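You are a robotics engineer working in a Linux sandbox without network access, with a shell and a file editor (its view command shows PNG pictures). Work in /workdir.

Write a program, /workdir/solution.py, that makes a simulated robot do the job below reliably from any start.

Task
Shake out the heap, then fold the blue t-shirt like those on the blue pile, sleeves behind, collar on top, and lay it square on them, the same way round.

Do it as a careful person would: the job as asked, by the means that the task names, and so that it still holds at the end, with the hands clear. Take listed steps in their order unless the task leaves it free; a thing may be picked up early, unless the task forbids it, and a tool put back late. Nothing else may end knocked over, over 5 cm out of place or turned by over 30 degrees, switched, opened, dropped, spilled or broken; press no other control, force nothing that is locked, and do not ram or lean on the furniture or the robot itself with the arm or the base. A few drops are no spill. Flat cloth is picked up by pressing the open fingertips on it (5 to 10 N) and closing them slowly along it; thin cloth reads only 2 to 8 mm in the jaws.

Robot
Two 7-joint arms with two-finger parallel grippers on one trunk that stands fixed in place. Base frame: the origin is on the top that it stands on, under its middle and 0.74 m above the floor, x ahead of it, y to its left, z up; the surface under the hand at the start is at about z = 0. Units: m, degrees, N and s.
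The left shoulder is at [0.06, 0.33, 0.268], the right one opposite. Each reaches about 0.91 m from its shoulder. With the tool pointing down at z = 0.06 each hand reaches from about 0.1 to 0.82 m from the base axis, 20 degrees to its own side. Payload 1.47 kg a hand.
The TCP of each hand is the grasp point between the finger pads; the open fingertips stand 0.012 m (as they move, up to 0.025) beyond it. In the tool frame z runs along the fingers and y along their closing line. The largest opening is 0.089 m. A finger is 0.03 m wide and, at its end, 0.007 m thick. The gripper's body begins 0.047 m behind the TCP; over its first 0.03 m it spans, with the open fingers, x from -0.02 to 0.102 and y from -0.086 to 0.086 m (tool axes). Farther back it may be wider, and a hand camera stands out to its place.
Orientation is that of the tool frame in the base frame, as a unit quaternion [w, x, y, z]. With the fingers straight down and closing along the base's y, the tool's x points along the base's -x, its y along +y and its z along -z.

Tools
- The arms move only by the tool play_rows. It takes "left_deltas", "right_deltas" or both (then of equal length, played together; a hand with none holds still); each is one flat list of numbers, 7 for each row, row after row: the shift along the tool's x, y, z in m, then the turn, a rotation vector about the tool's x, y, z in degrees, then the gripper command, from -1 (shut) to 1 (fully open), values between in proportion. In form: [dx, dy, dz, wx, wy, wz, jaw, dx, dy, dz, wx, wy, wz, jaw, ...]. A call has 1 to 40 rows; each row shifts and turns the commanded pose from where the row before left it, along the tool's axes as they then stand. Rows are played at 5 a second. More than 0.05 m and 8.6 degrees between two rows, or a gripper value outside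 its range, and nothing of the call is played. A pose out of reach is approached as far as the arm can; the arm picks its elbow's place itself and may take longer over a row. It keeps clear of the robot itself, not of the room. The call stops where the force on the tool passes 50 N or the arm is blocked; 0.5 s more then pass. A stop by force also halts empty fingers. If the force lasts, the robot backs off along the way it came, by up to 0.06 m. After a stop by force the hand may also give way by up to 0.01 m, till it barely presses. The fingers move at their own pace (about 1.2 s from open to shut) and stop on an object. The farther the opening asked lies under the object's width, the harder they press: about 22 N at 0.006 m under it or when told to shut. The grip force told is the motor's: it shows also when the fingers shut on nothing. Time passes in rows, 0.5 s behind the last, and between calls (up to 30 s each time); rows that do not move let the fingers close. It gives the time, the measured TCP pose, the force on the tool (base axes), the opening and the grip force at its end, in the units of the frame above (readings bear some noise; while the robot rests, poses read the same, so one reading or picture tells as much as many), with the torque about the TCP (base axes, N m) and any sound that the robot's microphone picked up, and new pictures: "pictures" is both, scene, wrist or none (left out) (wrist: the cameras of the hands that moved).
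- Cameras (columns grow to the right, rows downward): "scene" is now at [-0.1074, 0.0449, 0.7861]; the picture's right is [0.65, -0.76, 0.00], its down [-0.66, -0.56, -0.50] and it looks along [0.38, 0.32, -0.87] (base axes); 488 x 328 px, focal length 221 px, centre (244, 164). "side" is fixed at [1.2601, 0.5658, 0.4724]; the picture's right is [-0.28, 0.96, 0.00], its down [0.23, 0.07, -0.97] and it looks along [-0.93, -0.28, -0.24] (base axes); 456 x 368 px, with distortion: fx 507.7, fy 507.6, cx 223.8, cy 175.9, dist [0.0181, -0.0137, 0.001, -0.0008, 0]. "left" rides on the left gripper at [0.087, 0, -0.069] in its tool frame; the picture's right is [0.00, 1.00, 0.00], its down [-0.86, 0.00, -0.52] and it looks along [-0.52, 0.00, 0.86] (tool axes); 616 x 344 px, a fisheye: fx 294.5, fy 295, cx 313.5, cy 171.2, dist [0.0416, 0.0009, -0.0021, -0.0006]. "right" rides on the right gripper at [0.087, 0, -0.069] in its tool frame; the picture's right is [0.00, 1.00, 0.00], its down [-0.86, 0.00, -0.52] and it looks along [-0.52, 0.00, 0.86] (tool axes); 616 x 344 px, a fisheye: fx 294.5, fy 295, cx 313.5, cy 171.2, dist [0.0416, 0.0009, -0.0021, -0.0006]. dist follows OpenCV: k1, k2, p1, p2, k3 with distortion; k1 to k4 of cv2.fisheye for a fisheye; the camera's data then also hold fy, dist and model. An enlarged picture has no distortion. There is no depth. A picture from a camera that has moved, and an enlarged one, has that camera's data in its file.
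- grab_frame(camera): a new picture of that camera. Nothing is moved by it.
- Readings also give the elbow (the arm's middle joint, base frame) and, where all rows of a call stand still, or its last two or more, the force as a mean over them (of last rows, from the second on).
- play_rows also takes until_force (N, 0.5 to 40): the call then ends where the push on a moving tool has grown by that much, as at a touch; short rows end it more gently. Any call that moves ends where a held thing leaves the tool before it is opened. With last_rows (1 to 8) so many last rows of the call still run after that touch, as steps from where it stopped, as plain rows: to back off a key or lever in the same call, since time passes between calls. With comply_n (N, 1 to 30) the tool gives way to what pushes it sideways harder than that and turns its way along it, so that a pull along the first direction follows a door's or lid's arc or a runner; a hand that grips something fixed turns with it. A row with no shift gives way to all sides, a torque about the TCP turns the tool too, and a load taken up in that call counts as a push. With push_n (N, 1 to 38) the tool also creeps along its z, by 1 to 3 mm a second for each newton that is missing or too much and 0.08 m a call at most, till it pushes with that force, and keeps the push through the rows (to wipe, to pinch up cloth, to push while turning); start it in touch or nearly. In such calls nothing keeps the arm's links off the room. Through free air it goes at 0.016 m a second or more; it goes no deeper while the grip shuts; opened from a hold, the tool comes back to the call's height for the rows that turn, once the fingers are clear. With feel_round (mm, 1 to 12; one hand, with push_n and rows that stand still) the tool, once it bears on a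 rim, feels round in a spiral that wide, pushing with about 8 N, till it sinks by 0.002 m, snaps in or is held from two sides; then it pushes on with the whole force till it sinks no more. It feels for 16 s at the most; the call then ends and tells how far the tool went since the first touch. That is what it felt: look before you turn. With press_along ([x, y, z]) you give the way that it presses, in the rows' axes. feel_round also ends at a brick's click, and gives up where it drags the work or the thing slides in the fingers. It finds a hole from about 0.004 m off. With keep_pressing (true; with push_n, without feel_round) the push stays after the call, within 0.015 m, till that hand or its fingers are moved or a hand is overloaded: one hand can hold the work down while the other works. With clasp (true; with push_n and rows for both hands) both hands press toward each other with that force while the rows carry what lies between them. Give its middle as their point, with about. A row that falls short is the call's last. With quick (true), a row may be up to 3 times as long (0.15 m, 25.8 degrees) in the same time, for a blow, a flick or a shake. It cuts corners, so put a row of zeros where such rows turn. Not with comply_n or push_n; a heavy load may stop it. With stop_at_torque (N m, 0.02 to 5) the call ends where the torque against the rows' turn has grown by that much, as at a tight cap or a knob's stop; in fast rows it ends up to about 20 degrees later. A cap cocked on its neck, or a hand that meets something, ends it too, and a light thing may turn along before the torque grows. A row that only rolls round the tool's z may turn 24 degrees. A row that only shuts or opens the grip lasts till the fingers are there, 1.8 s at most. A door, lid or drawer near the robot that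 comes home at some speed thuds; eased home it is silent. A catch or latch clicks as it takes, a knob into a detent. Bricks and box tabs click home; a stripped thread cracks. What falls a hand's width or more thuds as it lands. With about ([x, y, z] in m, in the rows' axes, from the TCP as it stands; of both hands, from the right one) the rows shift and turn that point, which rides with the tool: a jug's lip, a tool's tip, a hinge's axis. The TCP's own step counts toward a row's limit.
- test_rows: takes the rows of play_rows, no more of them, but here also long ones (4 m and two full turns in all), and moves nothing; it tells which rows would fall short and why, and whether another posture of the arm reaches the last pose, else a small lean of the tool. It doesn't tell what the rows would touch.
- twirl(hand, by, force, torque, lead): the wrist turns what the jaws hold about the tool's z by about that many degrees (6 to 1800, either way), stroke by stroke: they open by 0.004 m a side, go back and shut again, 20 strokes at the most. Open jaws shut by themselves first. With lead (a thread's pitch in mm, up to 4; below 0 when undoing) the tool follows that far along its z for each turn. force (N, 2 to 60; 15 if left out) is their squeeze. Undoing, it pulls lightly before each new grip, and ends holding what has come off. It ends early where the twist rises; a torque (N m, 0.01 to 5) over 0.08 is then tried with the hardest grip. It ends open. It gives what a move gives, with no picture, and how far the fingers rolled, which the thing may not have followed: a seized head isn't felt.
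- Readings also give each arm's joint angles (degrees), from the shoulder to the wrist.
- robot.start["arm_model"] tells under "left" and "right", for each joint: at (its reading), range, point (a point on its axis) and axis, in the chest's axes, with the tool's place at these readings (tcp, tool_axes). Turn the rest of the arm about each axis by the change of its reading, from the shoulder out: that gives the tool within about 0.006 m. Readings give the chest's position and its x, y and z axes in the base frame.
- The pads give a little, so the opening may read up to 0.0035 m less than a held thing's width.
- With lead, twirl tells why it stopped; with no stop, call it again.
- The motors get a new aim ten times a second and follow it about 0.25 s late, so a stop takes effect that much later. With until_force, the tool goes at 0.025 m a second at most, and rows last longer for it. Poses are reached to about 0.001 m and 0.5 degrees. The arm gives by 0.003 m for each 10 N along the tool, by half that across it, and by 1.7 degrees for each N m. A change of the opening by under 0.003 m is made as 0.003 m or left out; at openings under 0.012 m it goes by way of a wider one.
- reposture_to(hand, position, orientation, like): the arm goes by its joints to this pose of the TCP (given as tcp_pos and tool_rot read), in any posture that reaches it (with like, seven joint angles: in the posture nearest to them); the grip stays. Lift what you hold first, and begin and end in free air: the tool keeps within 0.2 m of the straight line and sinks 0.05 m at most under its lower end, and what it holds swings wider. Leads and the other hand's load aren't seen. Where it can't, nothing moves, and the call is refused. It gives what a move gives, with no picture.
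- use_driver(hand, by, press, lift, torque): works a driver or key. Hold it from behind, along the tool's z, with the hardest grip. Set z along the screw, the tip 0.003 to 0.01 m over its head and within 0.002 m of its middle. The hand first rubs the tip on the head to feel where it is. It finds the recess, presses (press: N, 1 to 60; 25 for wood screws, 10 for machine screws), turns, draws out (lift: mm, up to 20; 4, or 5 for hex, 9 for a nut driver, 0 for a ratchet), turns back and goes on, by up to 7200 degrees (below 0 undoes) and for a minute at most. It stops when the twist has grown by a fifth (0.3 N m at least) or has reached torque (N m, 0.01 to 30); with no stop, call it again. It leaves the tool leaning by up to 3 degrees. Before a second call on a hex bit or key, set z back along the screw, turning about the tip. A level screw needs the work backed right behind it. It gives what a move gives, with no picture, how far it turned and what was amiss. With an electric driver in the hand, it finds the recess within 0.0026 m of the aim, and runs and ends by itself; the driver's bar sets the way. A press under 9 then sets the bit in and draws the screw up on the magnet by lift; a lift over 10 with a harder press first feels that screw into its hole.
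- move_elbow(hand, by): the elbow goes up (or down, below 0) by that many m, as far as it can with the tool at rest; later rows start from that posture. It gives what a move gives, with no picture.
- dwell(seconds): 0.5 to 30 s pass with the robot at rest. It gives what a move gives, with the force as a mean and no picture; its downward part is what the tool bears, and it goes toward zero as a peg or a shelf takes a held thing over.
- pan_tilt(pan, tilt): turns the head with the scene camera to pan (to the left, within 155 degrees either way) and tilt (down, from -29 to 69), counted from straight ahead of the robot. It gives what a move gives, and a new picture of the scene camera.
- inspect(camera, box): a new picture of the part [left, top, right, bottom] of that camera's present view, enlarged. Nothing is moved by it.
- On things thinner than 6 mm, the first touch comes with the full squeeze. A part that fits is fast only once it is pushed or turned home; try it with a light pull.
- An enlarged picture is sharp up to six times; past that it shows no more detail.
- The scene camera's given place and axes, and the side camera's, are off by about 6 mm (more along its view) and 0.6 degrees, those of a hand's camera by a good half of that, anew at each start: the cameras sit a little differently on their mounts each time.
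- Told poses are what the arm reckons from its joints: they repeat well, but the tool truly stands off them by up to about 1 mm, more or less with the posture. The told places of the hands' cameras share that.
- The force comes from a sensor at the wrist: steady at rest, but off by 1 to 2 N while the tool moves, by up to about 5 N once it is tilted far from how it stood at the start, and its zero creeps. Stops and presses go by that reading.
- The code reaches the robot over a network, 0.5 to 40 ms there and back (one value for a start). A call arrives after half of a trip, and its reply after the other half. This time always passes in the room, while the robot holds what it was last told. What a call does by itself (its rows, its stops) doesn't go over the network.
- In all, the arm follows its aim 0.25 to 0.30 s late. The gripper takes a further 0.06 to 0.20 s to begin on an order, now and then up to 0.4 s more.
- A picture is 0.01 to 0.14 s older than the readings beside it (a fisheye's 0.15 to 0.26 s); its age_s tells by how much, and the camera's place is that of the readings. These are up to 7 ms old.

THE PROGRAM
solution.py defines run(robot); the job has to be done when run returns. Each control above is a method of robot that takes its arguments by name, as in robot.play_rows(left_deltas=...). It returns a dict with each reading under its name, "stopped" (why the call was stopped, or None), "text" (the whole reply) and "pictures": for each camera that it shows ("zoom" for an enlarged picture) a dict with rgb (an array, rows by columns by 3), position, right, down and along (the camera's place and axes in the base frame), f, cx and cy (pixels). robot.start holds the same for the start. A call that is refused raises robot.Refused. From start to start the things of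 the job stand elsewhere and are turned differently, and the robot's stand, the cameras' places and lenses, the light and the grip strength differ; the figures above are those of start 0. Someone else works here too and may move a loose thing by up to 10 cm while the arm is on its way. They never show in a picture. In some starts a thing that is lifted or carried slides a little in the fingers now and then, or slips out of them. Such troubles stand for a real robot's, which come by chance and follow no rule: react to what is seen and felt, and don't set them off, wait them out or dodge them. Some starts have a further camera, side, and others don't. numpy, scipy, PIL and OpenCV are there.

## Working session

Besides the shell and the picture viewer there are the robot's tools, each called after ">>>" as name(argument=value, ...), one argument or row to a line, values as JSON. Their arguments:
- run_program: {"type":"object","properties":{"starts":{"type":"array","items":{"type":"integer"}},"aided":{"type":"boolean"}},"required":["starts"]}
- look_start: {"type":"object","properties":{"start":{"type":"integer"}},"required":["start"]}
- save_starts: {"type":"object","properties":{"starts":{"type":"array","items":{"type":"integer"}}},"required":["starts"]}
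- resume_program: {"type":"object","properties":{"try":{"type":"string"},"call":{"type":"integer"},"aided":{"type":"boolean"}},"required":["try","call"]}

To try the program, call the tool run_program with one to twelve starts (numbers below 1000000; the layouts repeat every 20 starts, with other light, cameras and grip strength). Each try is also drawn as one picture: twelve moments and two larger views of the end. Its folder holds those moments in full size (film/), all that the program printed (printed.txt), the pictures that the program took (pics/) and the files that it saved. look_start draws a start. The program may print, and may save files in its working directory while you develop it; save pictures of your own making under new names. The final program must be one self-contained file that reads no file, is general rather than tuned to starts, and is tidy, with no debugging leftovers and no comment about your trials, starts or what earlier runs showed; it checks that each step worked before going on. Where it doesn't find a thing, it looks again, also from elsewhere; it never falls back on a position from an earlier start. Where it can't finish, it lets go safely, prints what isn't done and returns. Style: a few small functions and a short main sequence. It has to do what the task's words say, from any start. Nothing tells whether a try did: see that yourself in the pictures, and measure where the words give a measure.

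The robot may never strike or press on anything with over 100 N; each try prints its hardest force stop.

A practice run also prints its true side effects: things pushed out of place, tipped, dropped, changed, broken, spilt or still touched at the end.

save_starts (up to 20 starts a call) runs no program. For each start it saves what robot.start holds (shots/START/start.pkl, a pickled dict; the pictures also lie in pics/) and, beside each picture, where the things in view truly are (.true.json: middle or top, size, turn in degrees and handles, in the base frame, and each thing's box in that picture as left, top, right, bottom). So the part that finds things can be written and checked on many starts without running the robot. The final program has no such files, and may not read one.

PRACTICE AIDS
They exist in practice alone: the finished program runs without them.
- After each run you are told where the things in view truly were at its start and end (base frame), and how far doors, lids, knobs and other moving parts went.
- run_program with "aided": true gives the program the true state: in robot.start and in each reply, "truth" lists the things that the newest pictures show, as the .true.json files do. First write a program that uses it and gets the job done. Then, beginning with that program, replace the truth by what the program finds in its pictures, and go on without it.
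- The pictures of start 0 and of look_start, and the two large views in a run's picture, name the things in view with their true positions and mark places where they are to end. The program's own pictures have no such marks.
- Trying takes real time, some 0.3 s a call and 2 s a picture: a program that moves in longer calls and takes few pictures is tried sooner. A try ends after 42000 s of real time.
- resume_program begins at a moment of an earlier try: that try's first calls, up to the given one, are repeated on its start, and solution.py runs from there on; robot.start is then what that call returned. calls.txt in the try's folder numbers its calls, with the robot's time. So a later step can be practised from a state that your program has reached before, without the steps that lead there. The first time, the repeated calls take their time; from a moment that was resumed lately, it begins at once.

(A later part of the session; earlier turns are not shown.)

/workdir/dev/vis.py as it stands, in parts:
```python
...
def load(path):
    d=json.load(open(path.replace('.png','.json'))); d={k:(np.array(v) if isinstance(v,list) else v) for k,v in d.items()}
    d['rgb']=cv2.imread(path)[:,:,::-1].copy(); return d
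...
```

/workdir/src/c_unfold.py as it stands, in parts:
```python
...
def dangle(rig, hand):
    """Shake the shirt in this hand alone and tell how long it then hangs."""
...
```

```bash
cd /workdir; python - <<'E'
import pickle,glob,numpy as np
for f in sorted(glob.glob('runs/019_start4[14]/s0*'))+sorted(glob.glob('runs/020_start76/s00[4-9]*'))+sorted(glob.glob('runs/020_start76/s01[14]*')):
    if 'spread' in f or 'find' in f:
        L=pickle.load(open(f,'rb'))['last']; print(f[13:-4].ljust(16),*[str(np.round(L[h+'_joint angles']).astype(int).tolist()[:5]).replace(' ','')+' z%.2f'%L[h+'_tcp_pos'][2] for h in('left','right')])
import re
print(sorted(set(round(pickle.load(open(f,'rb'))['pic']['f']) for f in glob.glob('runs/0[12][09]_*/s*dangle.pkl'))))
E
cat dev/kin.py; python dev/orth.py 5 400 runs/020_start79/s01[468]_trail.pkl runs/020_start{70/s009,76/s014,67/s017,69/s023}*.pkl runs/020_start{64,68,73}/s006_find.pkl
```

```text
t41/s004_find    [-16,-21,-3,120,-1] z0.34 [-17,-21,-3,120,-1] z0.34
t41/s006_find    [-17,-20,-3,120,-1] z0.33 [8,-33,-4,121,6] z0.40
t41/s007_spread  [21,-30,-32,81,33] z0.72 [20,-30,-31,81,34] z0.72
t41/s008_find    [6,15,-8,120,3] z0.10 [-1,-21,-16,120,-6] z0.34
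t41/s009_spread  [14,-34,-10,91,32] z0.72 [14,-34,-10,92,32] z0.72
t41/s010_find    [-10,-20,-9,119,-3] z0.33 [7,7,8,94,-1] z0.32
t41/s011_spread  [-1,-32,-8,89,42] z0.72 [7,-32,-12,90,37] z0.72
t41/s012_find    [-20,-21,0,120,-1] z0.34 [1,6,10,95,-1] z0.32
t41/s013_spread  [24,-32,-31,82,30] z0.72 [6,-27,-26,81,42] z0.72
t41/s014_find    [9,15,-11,120,4] z0.10 [-14,-20,-5,120,-2] z0.34
t41/s016_find    [18,-33,-10,121,1] z0.40 [-17,-21,-3,121,-1] z0.33
t41/s017_spread  [30,-34,-33,83,26] z0.72 [12,-28,-28,81,39] z0.72
t41/s018_find    [14,16,-16,119,6] z0.10 [-9,-21,-10,120,-3] z0.33
t41/s019_spread  [23,-34,-11,92,26] z0.72 [8,-33,-5,92,35] z0.72
t41/s020_find    [-3,-23,-14,121,-6] z0.33 [0,8,16,95,-2] z0.31
t41/s021_spread  [53,-43,-26,91,2] z0.72 [1,-31,-10,88,42] z0.72
t44/s004_find    [-16,-20,-3,120,-1] z0.33 [-17,-21,-3,120,-1] z0.33
t44/s006_find    [-16,-20,-3,120,-1] z0.33 [-14,-12,23,153,8] z0.09
t44/s008_find    [12,-35,-8,118,6] z0.44 [-27,-21,6,120,2] z0.34
t44/s009_spread  [21,-32,-28,84,31] z0.72 [-4,-27,-19,83,46] z0.72
t44/s010_find    [7,13,-7,118,2] z0.13 [-26,-21,4,120,2] z0.33
t44/s011_spread  [16,-34,-13,91,31] z0.72 [33,-36,-19,91,18] z0.72
t44/s012_find    [-5,-21,-13,120,-5] z0.33 [27,-1,-18,93,6] z0.39
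t44/s013_spread  [4,-32,-11,89,39] z0.72 [26,-36,-19,90,24] z0.72
t44/s014_find    [-16,-21,-4,121,-2] z0.33 [18,5,-9,96,1] z0.32
t44/s015_spread  [25,-32,-32,82,29] z0.72 [24,-31,-32,82,31] z0.72
t44/s016_find    [3,-22,-19,119,-7] z0.34 [8,11,-10,117,2] z0.15
t44/s018_find    [-2,-21,-15,120,-6] z0.33 [22,-38,-15,114,5] z0.48
t44/s019_spread  [23,-29,-37,78,34] z0.72 [35,-33,-40,78,25] z0.72
t44/s020_find    [2,-22,-18,120,-6] z0.34 [16,14,-22,118,7] z0.13
t44/s021_spread  [19,-34,-13,91,29] z0.72 [25,-35,-15,92,24] z0.72
t44/s022_find    [12,6,1,94,0] z0.32 [0,-23,-17,121,-7] z0.34
t44/s023_spread  [12,-33,-13,90,34] z0.72 [57,-44,-26,91,-2] z0.72
t76/s004_find    [-16,-21,-4,120,-1] z0.33 [-16,-20,-3,120,-1] z0.33
t76/s006_find    [-16,-20,-4,120,-1] z0.33 [-13,-11,22,153,7] z0.10
t76/s008_find    [15,-34,-9,121,3] z0.41 [-27,-20,6,120,2] z0.34
t76/s009_spread  [33,-29,-40,71,38] z0.81 [12,-22,-35,70,54] z0.81
t76/s011_find    [36,-14,-17,159,5] z0.07 [-1,-20,-16,119,-6] z0.33
t76/s014_find    [49,-38,-50,118,-28] z0.33 [52,-39,-52,118,-29] z0.33
[185, 186, 191, 198, 199, 202, 206, 208, 210, 212, 218, 219, 220, 224, 225, 228, 230, 233, 234, 236, 237, 254]
import numpy as np, pickle
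from scipy.spatial.transform import Rotation as Rot
from scipy.optimize import least_squares
S=pickle.load(open('/workdir/shots/0/start.pkl','rb'))
def fk(h,q,full=False):
    m=S['arm_model'][h]; R=np.eye(3); t=np.zeros(3); pts=[]; axs=[]
    for p,a,d in zip(np.array(m['point']),np.array(m['axis']),np.radians(np.array(q)-m['at'])):
        pts.append(R@p+t+[0,0,0.268]); axs.append(R@a)
        Q=Rot.from_rotvec(a/np.linalg.norm(a)*d).as_matrix()
        t=t+R@(p-Q@p); R=R@Q
    P=R@m['tcp']+t+[0,0,0.268]; T=R@np.array(m['tool_axes']).T
    return (P,T,np.array(pts),np.array(axs)) if full else (P,T)
if __name__=='__main__':
    np.set_printoptions(precision=4,suppress=True)
    for h in ('left','right'):
        P,T,pts,axs=fk(h,np.zeros(7),True); print(h,P,'\n',T,'\n',pts,'\n',axs)
    print(fk('left',[-43.9, -58.7, 53.9, 144.5, 44.1, 82.9, 164.3],True))
    print(fk('right',[67.6, -73.3, -41.5, 99.4, -57.8, 131.4, -173.1],True))
```

View /workdir/v/m.png

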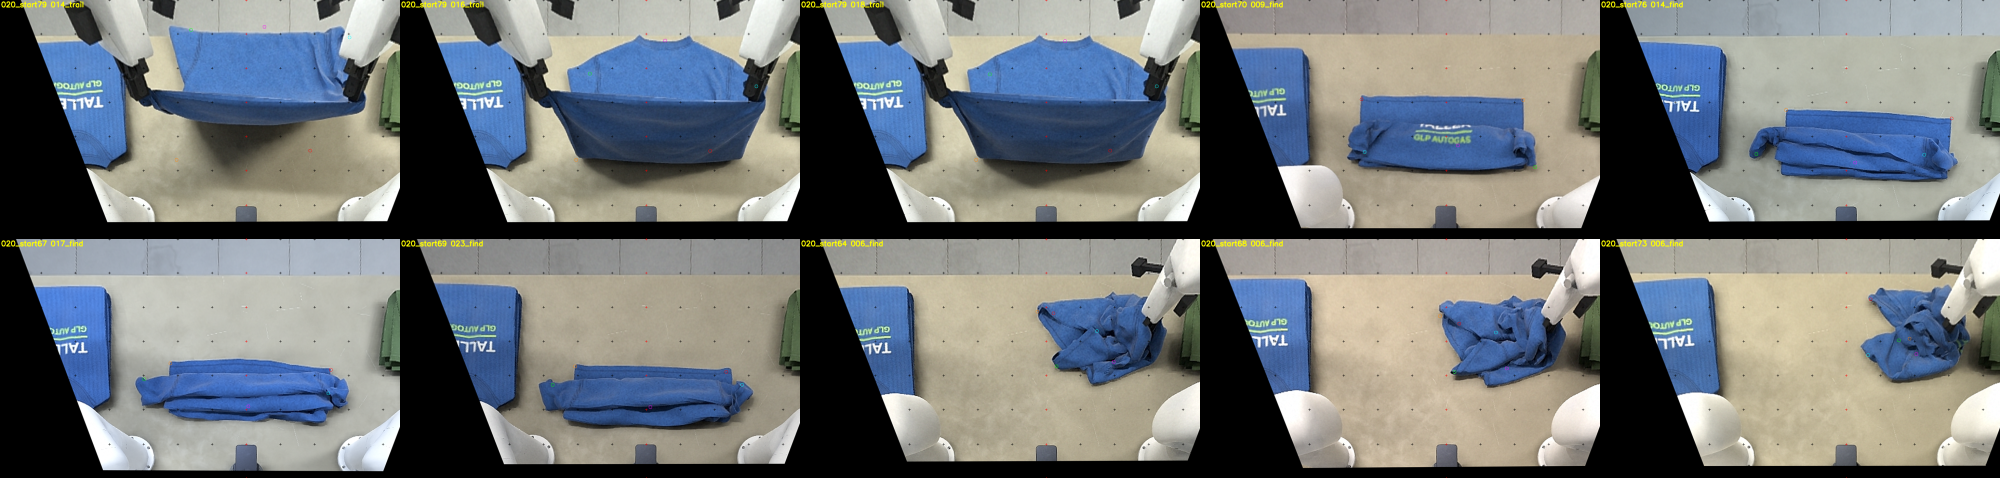

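```bash
cd /workdir; ls; wc -l src/*.py; cat src/a_rig.py
```

```text
dev
pics
runs
shots
solution.py
src
src_019
start0
v
  244 src/a_rig.py
  176 src/b_see.py
  162 src/c_unfold.py
  158 src/d_fold.py
   14 src/t_cal.py
   30 src/y_var.py
   53 src/z_dbg.py
  837 total
"""Shake out the blue t-shirt, fold it like those on the blue pile and lay it on them.

The shirt is unfolded by taking its lowest tips again and again until it hangs by its hem.
It is laid face down with the hem folded up, its sides are folded in, and the packet is
lifted by its fold and turned face up on to the pile.
"""
from collections import namedtuple

import cv2
import numpy as np
from scipy import ndimage
from scipy.optimize import least_squares
from scipy.spatial.transform import Rotation

HANDS = ("left", "right")
SIDE = {"left": 1, "right": -1}
OTHER = {"left": "right", "right": "left"}
SHOULDER = {hand: np.array([0.06, 0.33 * SIDE[hand], 0.268]) for hand in HANDS}
FINGER = 0.0245  # from the TCP to the fingertips
OPENING = 0.089
PILE_HEIGHT = 0.035


class Miss(Exception):
    """A step did not work."""


# ---------------------------------------------------------------- moving

# Where the fingertips go, how the tool stands, how wide the jaws are; None keeps a part as it is.
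Pose = namedtuple("Pose", "tip rot width", defaults=(None, None, None))


def heading(degrees):
    return np.array([np.cos(np.radians(degrees)), np.sin(np.radians(degrees))])


def bearing(vector):
    return np.degrees(np.arctan2(vector[1], vector[0]))


def tool(yaw, lean=(0, 0)):
    """Fingers down with the camera toward yaw, then leant to point by so many degrees along x and y."""
    upright = Rotation.from_euler("ZX", [yaw, 180], degrees=True)
    return Rotation.from_rotvec([lean[1], -lean[0], 0], degrees=True) * upright


def reaching(hand, tip, rot, width=None):
    """The pose asked, leant to or from the shoulder as far as the arm needs to reach it."""
    tip = np.array(tip, float)
    hinge = np.append(heading(bearing(tip - SHOULDER[hand]) - 90), 0)
    best = (np.inf, None)
    for lean in sorted(range(-45, 81), key=abs):
        leant = Rotation.from_rotvec(lean * hinge, degrees=True) * rot
        along = leant.apply([0, 0, 1])
        wrist = tip - 0.271 * along - SHOULDER[hand]
        span = np.hypot(wrist @ along, np.linalg.norm(np.cross(wrist, along)) - 0.076)
        excess = max(span - 0.632, 0.165 - span)
        if excess < best[0]:
            best = (excess, leant)
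        if excess < 0:
            break
    return Pose(tip, best[1], width)


def pose(hand, tip, yaw, lean=(0, 0), width=None):
    return reaching(hand, tip, tool(yaw, lean), width)


def aloft(hand, x, y, z):
    """A pose for carrying cloth: turned inward, and the more level the higher it is."""
    yaw = -45 * SIDE[hand]
    return pose(hand, [x, y, z], yaw, np.interp(z, [0.3, 0.8], [0, 75]) * heading(yaw))


def abreast(x, span, z):
    return {hand: aloft(hand, x, SIDE[hand] * span / 2, z) for hand in HANDS}


class Rig:
    """The robot with its newest readings."""

    def __init__(self, robot):
        self.robot = robot
        self.now = dict(robot.start)
        self.asked = {hand: self.width(hand) if self.width(hand) > 0.025 else 0.0 for hand in HANDS}
        self.camera_error = np.zeros(6)
        self.table_box = self.table_edge = self.pile = None

    def call(self, name, **arguments):
        try:
            reply = getattr(self.robot, name)(**arguments)
        except self.robot.Refused as refusal:
            raise Miss(f"{name} was refused: {refusal}") from refusal
        self.now.update(reply)
        return reply

    def rot(self, hand):
        return Rotation.from_quat(np.roll(self.now[hand + "_tool_rot"], -1))

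    def tip(self, hand):
        return self.now[hand + "_tcp_pos"] + self.rot(hand).apply([0, 0, FINGER])

    def width(self, hand):
        return self.now[hand + "_grip_width"]

    def holds(self, hand):
        return self.asked[hand] == 0 and 0.001 < self.width(hand) < 0.03

    def span(self):
        return np.linalg.norm(self.tip("left") - self.tip("right"))

    def track(self, legs, step, turn):
        """The poses row by row. A leg maps hands to poses and may ask for more "rows"."""
        hands = [hand for hand in HANDS if any(hand in leg for leg in legs)]
        tracks = {hand: [Pose(self.tip(hand), self.rot(hand), self.asked[hand])] for hand in hands}
        for leg in legs:
            changes, rows = {}, leg.get("rows", 1)
            for hand in hands:
                start = tracks[hand][-1]
                goal = Pose(*(old if new is None else new for old, new in zip(start, leg.get(hand, start))))
                shift, spin = goal.tip - start.tip, (start.rot.inv() * goal.rot).as_rotvec(degrees=True)
                changes[hand] = (start, shift, spin, goal.width)
                rows = max(rows, int(np.ceil(max(np.linalg.norm(shift) / step, np.linalg.norm(spin) / turn))))
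            for hand, (start, shift, spin, width) in changes.items():
                tracks[hand] += [Pose(start.tip + part * shift, start.rot * Rotation.from_rotvec(part * spin, degrees=True), width)
                                 for part in np.arange(1, rows + 1) / rows]
        return {hand: poses[1:] for hand, poses in tracks.items()}

    def deltas(self, hand, poses):
        tcp, rot, flat = np.array(self.now[hand + "_tcp_pos"]), self.rot(hand), []
        for goal in poses:
            goal_tcp = goal.tip - goal.rot.apply([0, 0, FINGER])
            flat += [*rot.inv().apply(goal_tcp - tcp), *(rot.inv() * goal.rot).as_rotvec(degrees=True),
                     min(2 * goal.width / OPENING - 1, 1)]
            tcp, rot = goal_tcp, goal.rot
        return [round(float(value), 6) for value in flat]

    def move(self, *legs, step=0.08, turn=18, **options):
        """Play the legs; any stop but a touch that was asked for is a miss."""
        if step > 0.045:
            options["quick"] = True
        tracks = self.track(legs, step, turn if step > 0.045 else 8)
        for first in range(0, len(next(iter(tracks.values()))), 40):
            part = {hand: poses[first:first + 40] for hand, poses in tracks.items()}
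            reply = self.call("play_rows", **{hand + "_deltas": self.deltas(hand, poses) for hand, poses in part.items()}, **options)
            self.asked.update({hand: poses[-1].width for hand, poses in part.items()})
            if reply["stopped"]:
                if "until_force" in options and "as much as was asked" in reply["stopped"]:
                    return
                raise Miss(reply["stopped"])

    def picture(self, camera="scene", box=None):
        reply = self.call("inspect", camera=camera, box=box) if box else self.call("grab_frame", camera=camera)
        picture = next(iter(reply["pictures"].values()))
        return corrected(picture, self.camera_error) if camera == "scene" else picture


def shifted(rig, hands, shift):
    return {hand: reaching(hand, rig.tip(hand) + shift, rig.rot(hand)) for hand in hands}


def jaws(hands, width):
    return {hand: Pose(width=width) for hand in hands}


def pause(rows):
    return {"rows": rows}


def bowed(rig, goals):
    """Two legs to the goals that bow round each hand's own shoulder."""
    halfway = {}
    for hand, goal in goals.items():
        ends = np.array([rig.tip(hand), goal.tip]) - SHOULDER[hand]
        middle = ends.mean(0)
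        middle[:2] *= np.linalg.norm(ends[:, :2], axis=1).mean() / np.linalg.norm(middle[:2])
        spin = (rig.rot(hand).inv() * goal.rot).as_rotvec()
        halfway[hand] = reaching(hand, SHOULDER[hand] + middle, rig.rot(hand) * Rotation.from_rotvec(spin / 2), goal.width)
    return halfway, goals


def parked(hand):
    return pose(hand, [0.41, 0.46 * SIDE[hand], 0.31], -20 * SIDE[hand])


def park(rig, hands=HANDS):
    rig.move(*bowed(rig, {hand: parked(hand) for hand in hands}), step=0.1)


def rest_posture(rig, hand):
    """Park the hand with its elbow up and its camera outward."""
    goal = parked(hand)
    rig.call("reposture_to", hand=hand, position=(goal.tip + [0, 0, FINGER]).tolist(),
             orientation=np.roll(goal.rot.as_quat(), 1).tolist(), like=[-20, -19, 0, 120, 0, 80, -40])


def confirm(fact, otherwise):
    if not fact:
        raise Miss(otherwise)


def carry(rig, hands, *legs, **options):
    """Move, and make sure that these hands still hold the cloth."""
    rig.move(*legs, **options)
    confirm(all(rig.holds(hand) for hand in hands), "the shirt slipped out of the fingers")


def shake(rig, hands, strokes):
    down, up = shifted(rig, hands, [0, 0, -0.12]), shifted(rig, hands, [0, 0, 0])
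    carry(rig, hands, *[down, pause(1), up, pause(1)] * strokes, pause(2), step=0.14)


def pinch(rig, grips):
    """Press the open fingertips on the cloth at these poses and close them along it."""
    def above(height):
        return {hand: grip._replace(tip=grip.tip + [0, 0, height + abs(grip.rot.as_matrix()[2, :2]) @ [0.013, 0.4 * grip.width]])
                for hand, grip in grips.items()}
    rig.move(*bowed(rig, above(0.10)), above(0.04) | pause(2), above(0.012), above(0.002), step=0.09)
    try:
        rig.move(pause(2), jaws(grips, 0) | pause(2), step=0.04, push_n=7)
    except Miss as stop:
        confirm("left the tool" in str(stop), str(stop))
        rig.move(jaws(grips, 0), step=0.04)
    return all(rig.holds(hand) for hand in grips)


def let_go(rig, hands, width=0.06):
    """Open, draw the fingers out of the cloth and rise."""
    rig.move(jaws(hands, width), step=0.04)
    drawn = {hand: reaching(hand, rig.tip(hand) - rig.rot(hand).apply([0, 0, 0.04]), rig.rot(hand)) for hand in hands}
    risen = {hand: reaching(hand, goal.tip + [0, 0, 0.08], goal.rot) for hand, goal in drawn.items()}
    rig.move(drawn | pause(2), risen)


def take(rig, find):
    """Pinch the cloth where find() says; after a miss, let go and look again."""
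    for attempt in range(3):
        grips = find(attempt)
        if pinch(rig, grips):
            return grips
        let_go(rig, grips)
        park(rig, grips)
    raise Miss("the fingers close on nothing")
```

```bash
cd /workdir; cat src/b_see.py
```

```text
# ---------------------------------------------------------------- seeing

TABLE = np.stack(np.mgrid[0:0.68:0.002, -0.5:0.8:0.002], -1)  # x and y of a level grid
WALL = np.stack(np.mgrid[-0.5:0.5:0.004, 0:0.8:0.004], -1)  # y and z of an upright grid

# A stack's outline with its middle, turn and size; the middle of its print and the way that it reads.
Stack = namedtuple("Stack", "points centre yaw length width logo way")
# The y and z, counted from the grip, of the points of the hanging shirt and of its print as far as that shows.
Hanging = namedtuple("Hanging", "points logo")


def corrected(picture, error):
    turn = Rotation.from_rotvec(error[3:])
    return dict(picture, position=picture["position"] + error[:3],
                **{axis: turn.apply(np.array(picture[axis])) for axis in ("right", "down", "along")})


def project(picture, points):
    rays = np.asarray(points, float) - picture["position"]
    x, y, z = (rays @ picture[axis] for axis in ("right", "down", "along"))
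    if picture.get("model") == "fisheye":
        radius = np.hypot(x, y) + 1e-9
        angle = np.arctan2(radius, z)
        scale = angle * np.polyval([*picture["dist"][::-1], 1], angle ** 2) / radius
    else:
        scale = 1 / np.maximum(z, 1e-6)
    return np.stack([picture["cx"] + picture["f"] * x * scale,
                     picture["cy"] + picture.get("fy", picture["f"]) * y * scale], -1)


def sample(picture, points):
    """The picture's colours at a grid of points."""
    pixels = project(picture, points).astype(np.float32) - 0.5
    return cv2.remap(np.ascontiguousarray(picture["rgb"]), pixels[..., 0], pixels[..., 1], cv2.INTER_LINEAR)


def box_round(picture, points):
    pixels = project(picture, points)
    return [int(value) for value in (*np.maximum(pixels.min(0), 0), *np.minimum(pixels.max(0), picture["rgb"].shape[1::-1]))]


def largest(mask, within=True):
    """The piece of the mask that has most of itself within the given part."""
    labels, count = ndimage.label(mask)
    return labels == 1 + np.argmax(np.bincount(labels[mask & within], minlength=count + 2)[1:])


def is_blue(colours):
    red, _, blue = np.moveaxis(cv2.GaussianBlur(colours, (0, 0), 0.8).astype(float), -1, 0)
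    return (blue - red) / (blue + red + 12) > 0.24


def is_lime(colours):
    red, green, blue = np.moveaxis(colours.astype(float), -1, 0)
    return (green > 0.95 * blue) & (green > 1.15 * red)


def cloth(blue, within=True):
    """One piece of blue cloth, with its print filled in."""
    return ndimage.binary_fill_holes(largest(ndimage.binary_opening(blue), within))


def axes(yaw):
    return np.array([heading(yaw), heading(yaw + 90)]).T


def edge(points, through, toward):
    """Where the cloth ends on the line through a point, in the direction given."""
    ahead, across = ((points - through) @ axes(toward)).T
    on_line = abs(across) < 0.008
    confirm(on_line.any(), "the shirt does not lie as it should")
    return through + ahead[on_line].max() * heading(toward)


def farthest(points, direction):
    return points[np.argmax(points @ direction)]


def lying(rig, height=0.004):
    """The points of the table, beside the pile, that the shirt covers."""
    blue = is_blue(sample(rig.picture(box=rig.table_box), np.insert(TABLE, 2, height, axis=-1)))
    return TABLE[cloth(blue & (TABLE[..., 1] < rig.pile.points[:, 1].min() - 0.012))]


def hanging(rig, hands):
    """See the shirt that hangs from these hands."""
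    picture, grip = rig.picture(), np.mean([rig.tip(hand) for hand in hands], axis=0)
    wall = np.insert(WALL, 0, grip[0], axis=-1)
    rays = wall - picture["position"]
    behind = wall - rays * (wall[..., 2:] - 0.03) / np.minimum(rays[..., 2:], -1e-6)
    on_pile = (behind[..., :2] > rig.pile.points.min(0) - 0.03).all(-1) & (behind[..., 0] < rig.table_edge)
    blue = is_blue(sample(picture, wall))
    shirt = cloth(blue & ~on_pile, np.linalg.norm(WALL - grip[1:] + [0, 0.2], axis=-1) < 0.15)
    confirm(shirt.sum() > 100, "no shirt is seen under the hands")
    return Hanging(WALL[shirt] - grip[1:], WALL[ndimage.binary_erosion(shirt, iterations=3) & ~blue] - grip[1:])


def stack_in(picture, height):
    """The large blue rectangle on the left of the table, if the picture shows one with a print."""
    colours = sample(picture, np.insert(TABLE, 2, height, axis=-1))
    blue = is_blue(colours)
    filled = ndimage.binary_fill_holes(blue)
    core = largest(ndimage.distance_transform_edt(filled) > 40, TABLE[..., 1] > 0.35)
    whole = largest(filled & (ndimage.distance_transform_edt(~core) < 70), core)
    lime, white = whole & is_lime(colours), whole & ~blue & (colours[..., 0] > 0.9 * colours[..., 1])
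    if min(core.sum(), lime.sum(), white.sum()) < 50:
        return None
    points = TABLE[whole]
    rows = points.mean(0) + np.linspace([-0.1, 0], [0.1, 0], 11)
    middles = np.array([(edge(points, row, 90) + edge(points, row, -90)) / 2 for row in rows])
    yaw = bearing([1, np.polyfit(*middles.T, 1)[0]])
    low, high = np.percentile(points @ axes(yaw), [0, 100], axis=0)
    return Stack(points, axes(yaw) @ (low + high) / 2, yaw, *(high - low),
                 TABLE[lime | white].mean(0), bearing(TABLE[white].mean(0) - TABLE[lime].mean(0)))


def view_stack(rig, height):
    """Look down on the blue pile with the left hand, from other places if it isn't seen."""
    for x, y in (0.37, 0.52), (0.44, 0.42), (0.34, 0.62):
        rig.move(*bowed(rig, {"left": pose("left", [x, y, 0.40], 0, (22, 0), OPENING)}), pause(1))
        stack = stack_in(rig.picture("left"), height)
        if stack:
            return stack
    raise Miss("the blue pile with a print on top is not seen")


def seen_tip(rig, picture, hand):
    """Where the picture shows the end of the shut fingers, which lie across the view."""
    tip, along = rig.tip(hand), rig.rot(hand).apply([0, 0, 1])
    across = np.cross(along, tip - picture["position"])
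    ahead, aside = np.mgrid[-0.04:0.045:0.0005, -0.05:0.05:0.0005]
    grid = tip + ahead[..., None] * along + aside[..., None] * across / np.linalg.norm(across)
    colours = sample(picture, grid)
    grey = colours.mean(-1)
    finger = largest(ndimage.binary_opening((grey < 0.65 * np.percentile(grey, 75)) & ~is_blue(colours), iterations=3))
    confirm(finger.any(), "the fingers are not seen")
    return grid[finger & (ahead > np.percentile(ahead[finger], 99.7) - 0.008)].mean(0) + 0.004 * along


def calibrate(rig, view):
    """Find how the head camera truly sits by showing it both hands' fingertips."""
    goals = {}
    for hand in HANDS:
        tip = np.array([0.44, 0.14 * SIDE[hand], 0.22])
        yaw = bearing(tip - view["position"]) - 90 * SIDE[hand]
        goals[hand] = Pose(tip, tool(yaw, 90 * heading(yaw)), 0.0)
    rig.move(goals, pause(1))
    rig.camera_error = np.zeros(6)
    picture = rig.picture(box=box_round(view, [[x, y, 0.22] for x in (0.38, 0.5) for y in (-0.2, 0.2)]))
    tips = [rig.tip(hand) for hand in HANDS]
    seen = project(picture, [seen_tip(rig, picture, hand) for hand in HANDS])

    def misfit(error):
        angles = (project(corrected(picture, error), tips) - seen) / picture["f"]
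        return np.append(angles / 0.001, error / np.repeat([0.006, 0.01], 3))
    rig.camera_error = least_squares(misfit, np.zeros(6), x_scale=0.01).x


def far_edge(picture):
    """The x at which the table's warm colour gives way to the floor's."""
    xs, ys = np.mgrid[0.45:0.67:0.001, -0.3:0.3:0.01]
    colours = sample(picture, np.stack([xs, ys, 0 * xs], -1)).astype(float)
    warmth = ndimage.gaussian_filter1d(np.median(colours[..., 0] - colours[..., 2], axis=1), 3, order=1)
    return xs[np.argmin(warmth), 0]


def get_ready(rig):
    for hand in HANDS:
        rest_posture(rig, hand)
    view = rig.call("pan_tilt", pan=0, tilt=50)["pictures"]["scene"]
    rig.table_box = box_round(view, [[x, y, 0] for x in (0.12, 0.68) for y in (-0.44, 0.44)])
    calibrate(rig, view)
    rig.move({hand: parked(hand)._replace(width=OPENING) for hand in HANDS}, step=0.1)
    rig.table_edge = far_edge(rig.picture(box=rig.table_box))
    rig.pile = view_stack(rig, PILE_HEIGHT)
    park(rig, ["left"])
```

```bash
cd /workdir; cat src/c_unfold.py
```

```text
# ---------------------------------------------------------------- shaking out

def tip_grip(hand, points, toward):
    """A grip just inside the tip of the cloth that points that way."""
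    confirm(len(points) > 200, "no tip of the shirt lies on the table")
    tip = farthest(points, heading(toward))
    inward = bearing(points[np.linalg.norm(points - tip, axis=1) < 0.05].mean(0) - tip)
    easy = bearing(tip - SHOULDER[hand][:2]) - 10 * SIDE[hand]
    return pose(hand, [*(tip + 0.018 * heading(inward)), 0], easy + (inward - easy + 90) % 180 - 90, width=0.055)


def take_tips(rig, **towards):
    """Each hand that is named takes the tip that points its way."""
    def find(attempt):
        points = lying(rig)
        return {hand: tip_grip(hand, points, toward) for hand, toward in towards.items()}
    take(rig, find)


def take_any(rig):
    """Get the shirt into one hand, from the table or else from the pile, and tell which hand."""
    def find(attempt):
        points = lying(rig)
        if len(points) < 200:
            spot = rig.pile.centre + 0.06 * attempt * heading(rig.pile.yaw)
            return {"left": pose("left", [*spot, PILE_HEIGHT + 0.01], 0, width=0.06)}
        points, toward = points[points[:, 0] > 0.225], (205, 250, 160)[attempt]
        hand = "left" if len(points) and farthest(points, heading(toward))[1] > 0.24 else "right"
        return {hand: tip_grip(hand, points, toward)}

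    for hand in HANDS:
        if rig.holds(hand):
            return hand
    rig.move(jaws(HANDS, 0.06), step=0.04)
    if any(np.linalg.norm(rig.tip(hand) - parked(hand).tip) > 0.02 for hand in HANDS):
        let_go(rig, HANDS)
        for hand in HANDS:
            rest_posture(rig, hand)
    return next(iter(take(rig, find)))


def lift_off(rig):
    """A leg that raises each hand that is down at the table."""
    return shifted(rig, [hand for hand in HANDS if rig.tip(hand)[2] < 0.15], [0, 0, 0.1])


def dangle(rig, hand):
    """Shake the shirt in this hand alone and tell how long it then hangs."""
    other = OTHER[hand]
    if rig.asked[other] == 0:
        rig.move(jaws([other], 0.06), step=0.04)
    carry(rig, [hand], lift_off(rig), {hand: aloft(hand, 0.375, 0, max(0.42, rig.tip(hand)[2])), other: parked(other)},
          {hand: aloft(hand, 0.39, -0.1 * SIDE[hand], 0.835)})
    shake(rig, [hand], 2)
    return -hanging(rig, [hand]).points[:, 1].min()


def pass_to_lowest(rig, hand, length):
    """Drag the lowest tip sideways along the table and take it with the other hand."""
    path = (0.35, -0.22, length + 0.02), (0.38, 0.02, length - 0.06), (0.40, 0.31, length - 0.19), (0.40, 0.28, length - 0.32)
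    carry(rig, [hand], *[{hand: aloft(hand, x, y * SIDE[hand], max(z, 0.07))} for x, y, z in path], step=0.065)
    take_tips(rig, **{OTHER[hand]: -90 * SIDE[hand]})


def spread(rig, least):
    """Draw the shirt taut between the hands, from a span that it surely has, shake it and see how it hangs."""
    carry(rig, HANDS, lift_off(rig), abreast(0.42, least, 0.8))
    carry(rig, HANDS, abreast(0.42, least + 0.24, 0.8), step=0.005, until_force=3)
    carry(rig, HANDS, abreast(0.42, 0.93 * rig.span(), 0.8))
    shake(rig, HANDS, 1)
    return hanging(rig, HANDS)


def level(span, x, z, y=0.0, tilt=0.0, yaw=-45):
    """Both hands abreast, leant so that their wrists keep away from the shoulders."""
    lean = np.interp(x, [0.24, 0.46, 0.67], [-25, 0, 25])
    return {hand: pose(hand, [x, y + SIDE[hand] * span / 2, z + SIDE[hand] * tilt], yaw * SIDE[hand], (lean, 0)) for hand in HANDS}


def trail(rig, span, depth, slack, rest, end=lambda points: points[:, 0].max(), leeway=0.04, tilt=0.0):
    """Draw the shirt up over the table's far edge, so that it trails flat, until its end lies 0.06 inside the edge."""
    beyond, height = rig.table_edge + 0.07, depth - slack
    carry(rig, HANDS, level(span, beyond, depth + 0.04, tilt=tilt) | pause(6), level(span, beyond, height + 0.08, tilt=tilt) | pause(2))
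    for _ in range(5):
        carry(rig, HANDS, level(span, 0.24, height, tilt=tilt), pause(1), level(min(span, 0.46), 0.24, rest), step=0.06)
        points = lying(rig)
        excess = end(points) - (rig.table_edge - 0.06)
        if excess < leeway:
            return points
        height += 0.7 * excess
    raise Miss("the shirt still hangs over the table's edge")


def swap_to_lowest(rig, seen):
    """Change one grip to the lowest tip and tell a span that the new grips surely have.

    Each such change turns the shirt's other face to the robot. If the print shows, the hand at the hem changes, so
    that the shirt hangs by its top with its back to the robot. If not, the hand at the heavier top changes first.
    """
    span, lowest = rig.span(), farthest(seen.points, [0, -1])
    at_top = "left" if seen.points[abs(seen.points[:, 1] + 0.2) < 0.04, 0].sum() > 0 else "right"
    hand = OTHER[at_top] if len(seen.logo) > 90 else at_top
    trail(rig, span, depth=-lowest[1], slack=0.13, rest=0.05)
    let_go(rig, [hand])
    park(rig, [hand])
    take_tips(rig, **{hand: -15 * SIDE[at_top]})
    return max(np.linalg.norm(lowest + [SIDE[hand] * span / 2, 0]) - 0.1, 0.3)


def lower_corners(seen):
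    return [farthest(seen.points, [0.6 * SIDE[hand], -1]) for hand in HANDS]


def swap_to_corners(rig, seen):
    """Change both grips to the lower corners and tell a span that they surely have."""
    left, right = lower_corners(seen)
    trail(rig, rig.span(), depth=-(left[1] + right[1]) / 2, slack=0.13, rest=0.05, tilt=0.55 * (right[1] - left[1]))
    let_go(rig, HANDS)
    park(rig)
    take_tips(rig, left=35, right=-35)
    return rig.span() - 0.02


def hangs_by_top(seen):
    """Whether the shirt ends below in a straight hem with square corners, and shows no print."""
    left, right = lower_corners(seen)
    width = np.linalg.norm(left - right)
    along, up = ((seen.points - right) @ axes(bearing(left - right))).T
    inside = (abs(up - 0.1) < 0.1) & (abs(along - width / 2) < width / 2)
    cells = 0.2 * width / 0.004 ** 2
    return 0.345 < width < 0.47 and (up < 0.2).sum() + cells - 2 * inside.sum() < 0.27 * cells and len(seen.logo) < 90


def hangs_by_hem(seen):
    """Whether the shirt hangs at its full width with the print low down, level and in the middle."""
    if len(seen.logo) < 200:
        return False
    (y, z), spreads = np.median(seen.logo, axis=0), np.cov(seen.logo.T)
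    slant = bearing([spreads[0, 0] - spreads[1, 1], 2 * spreads[0, 1]]) / 2
    return abs(y) < 0.06 and z < -0.42 and abs(slant) < 12 and np.ptp(seen.points[abs(seen.points[:, 1] + 0.25) < 0.01, 0]) > 0.39


def shake_out(rig):
    """Shake the shirt and pass it from tip to tip until it hangs open by its hem, facing the robot."""
    hand = take_any(rig)
    for _ in range(3):
        length = dangle(rig, hand)
        pass_to_lowest(rig, hand, length)
        hand = OTHER[hand]
        if length > 0.62:
            break
    seen = spread(rig, max(length - 0.1, 0.3))
    for _ in range(4):
        if hangs_by_hem(seen) or hangs_by_top(seen):
            break
        seen = spread(rig, swap_to_lowest(rig, seen))
    if hangs_by_top(seen):
        seen = spread(rig, swap_to_corners(rig, seen))
    confirm(hangs_by_hem(seen), "the shirt does not hang open by its hem")
    return seen
```

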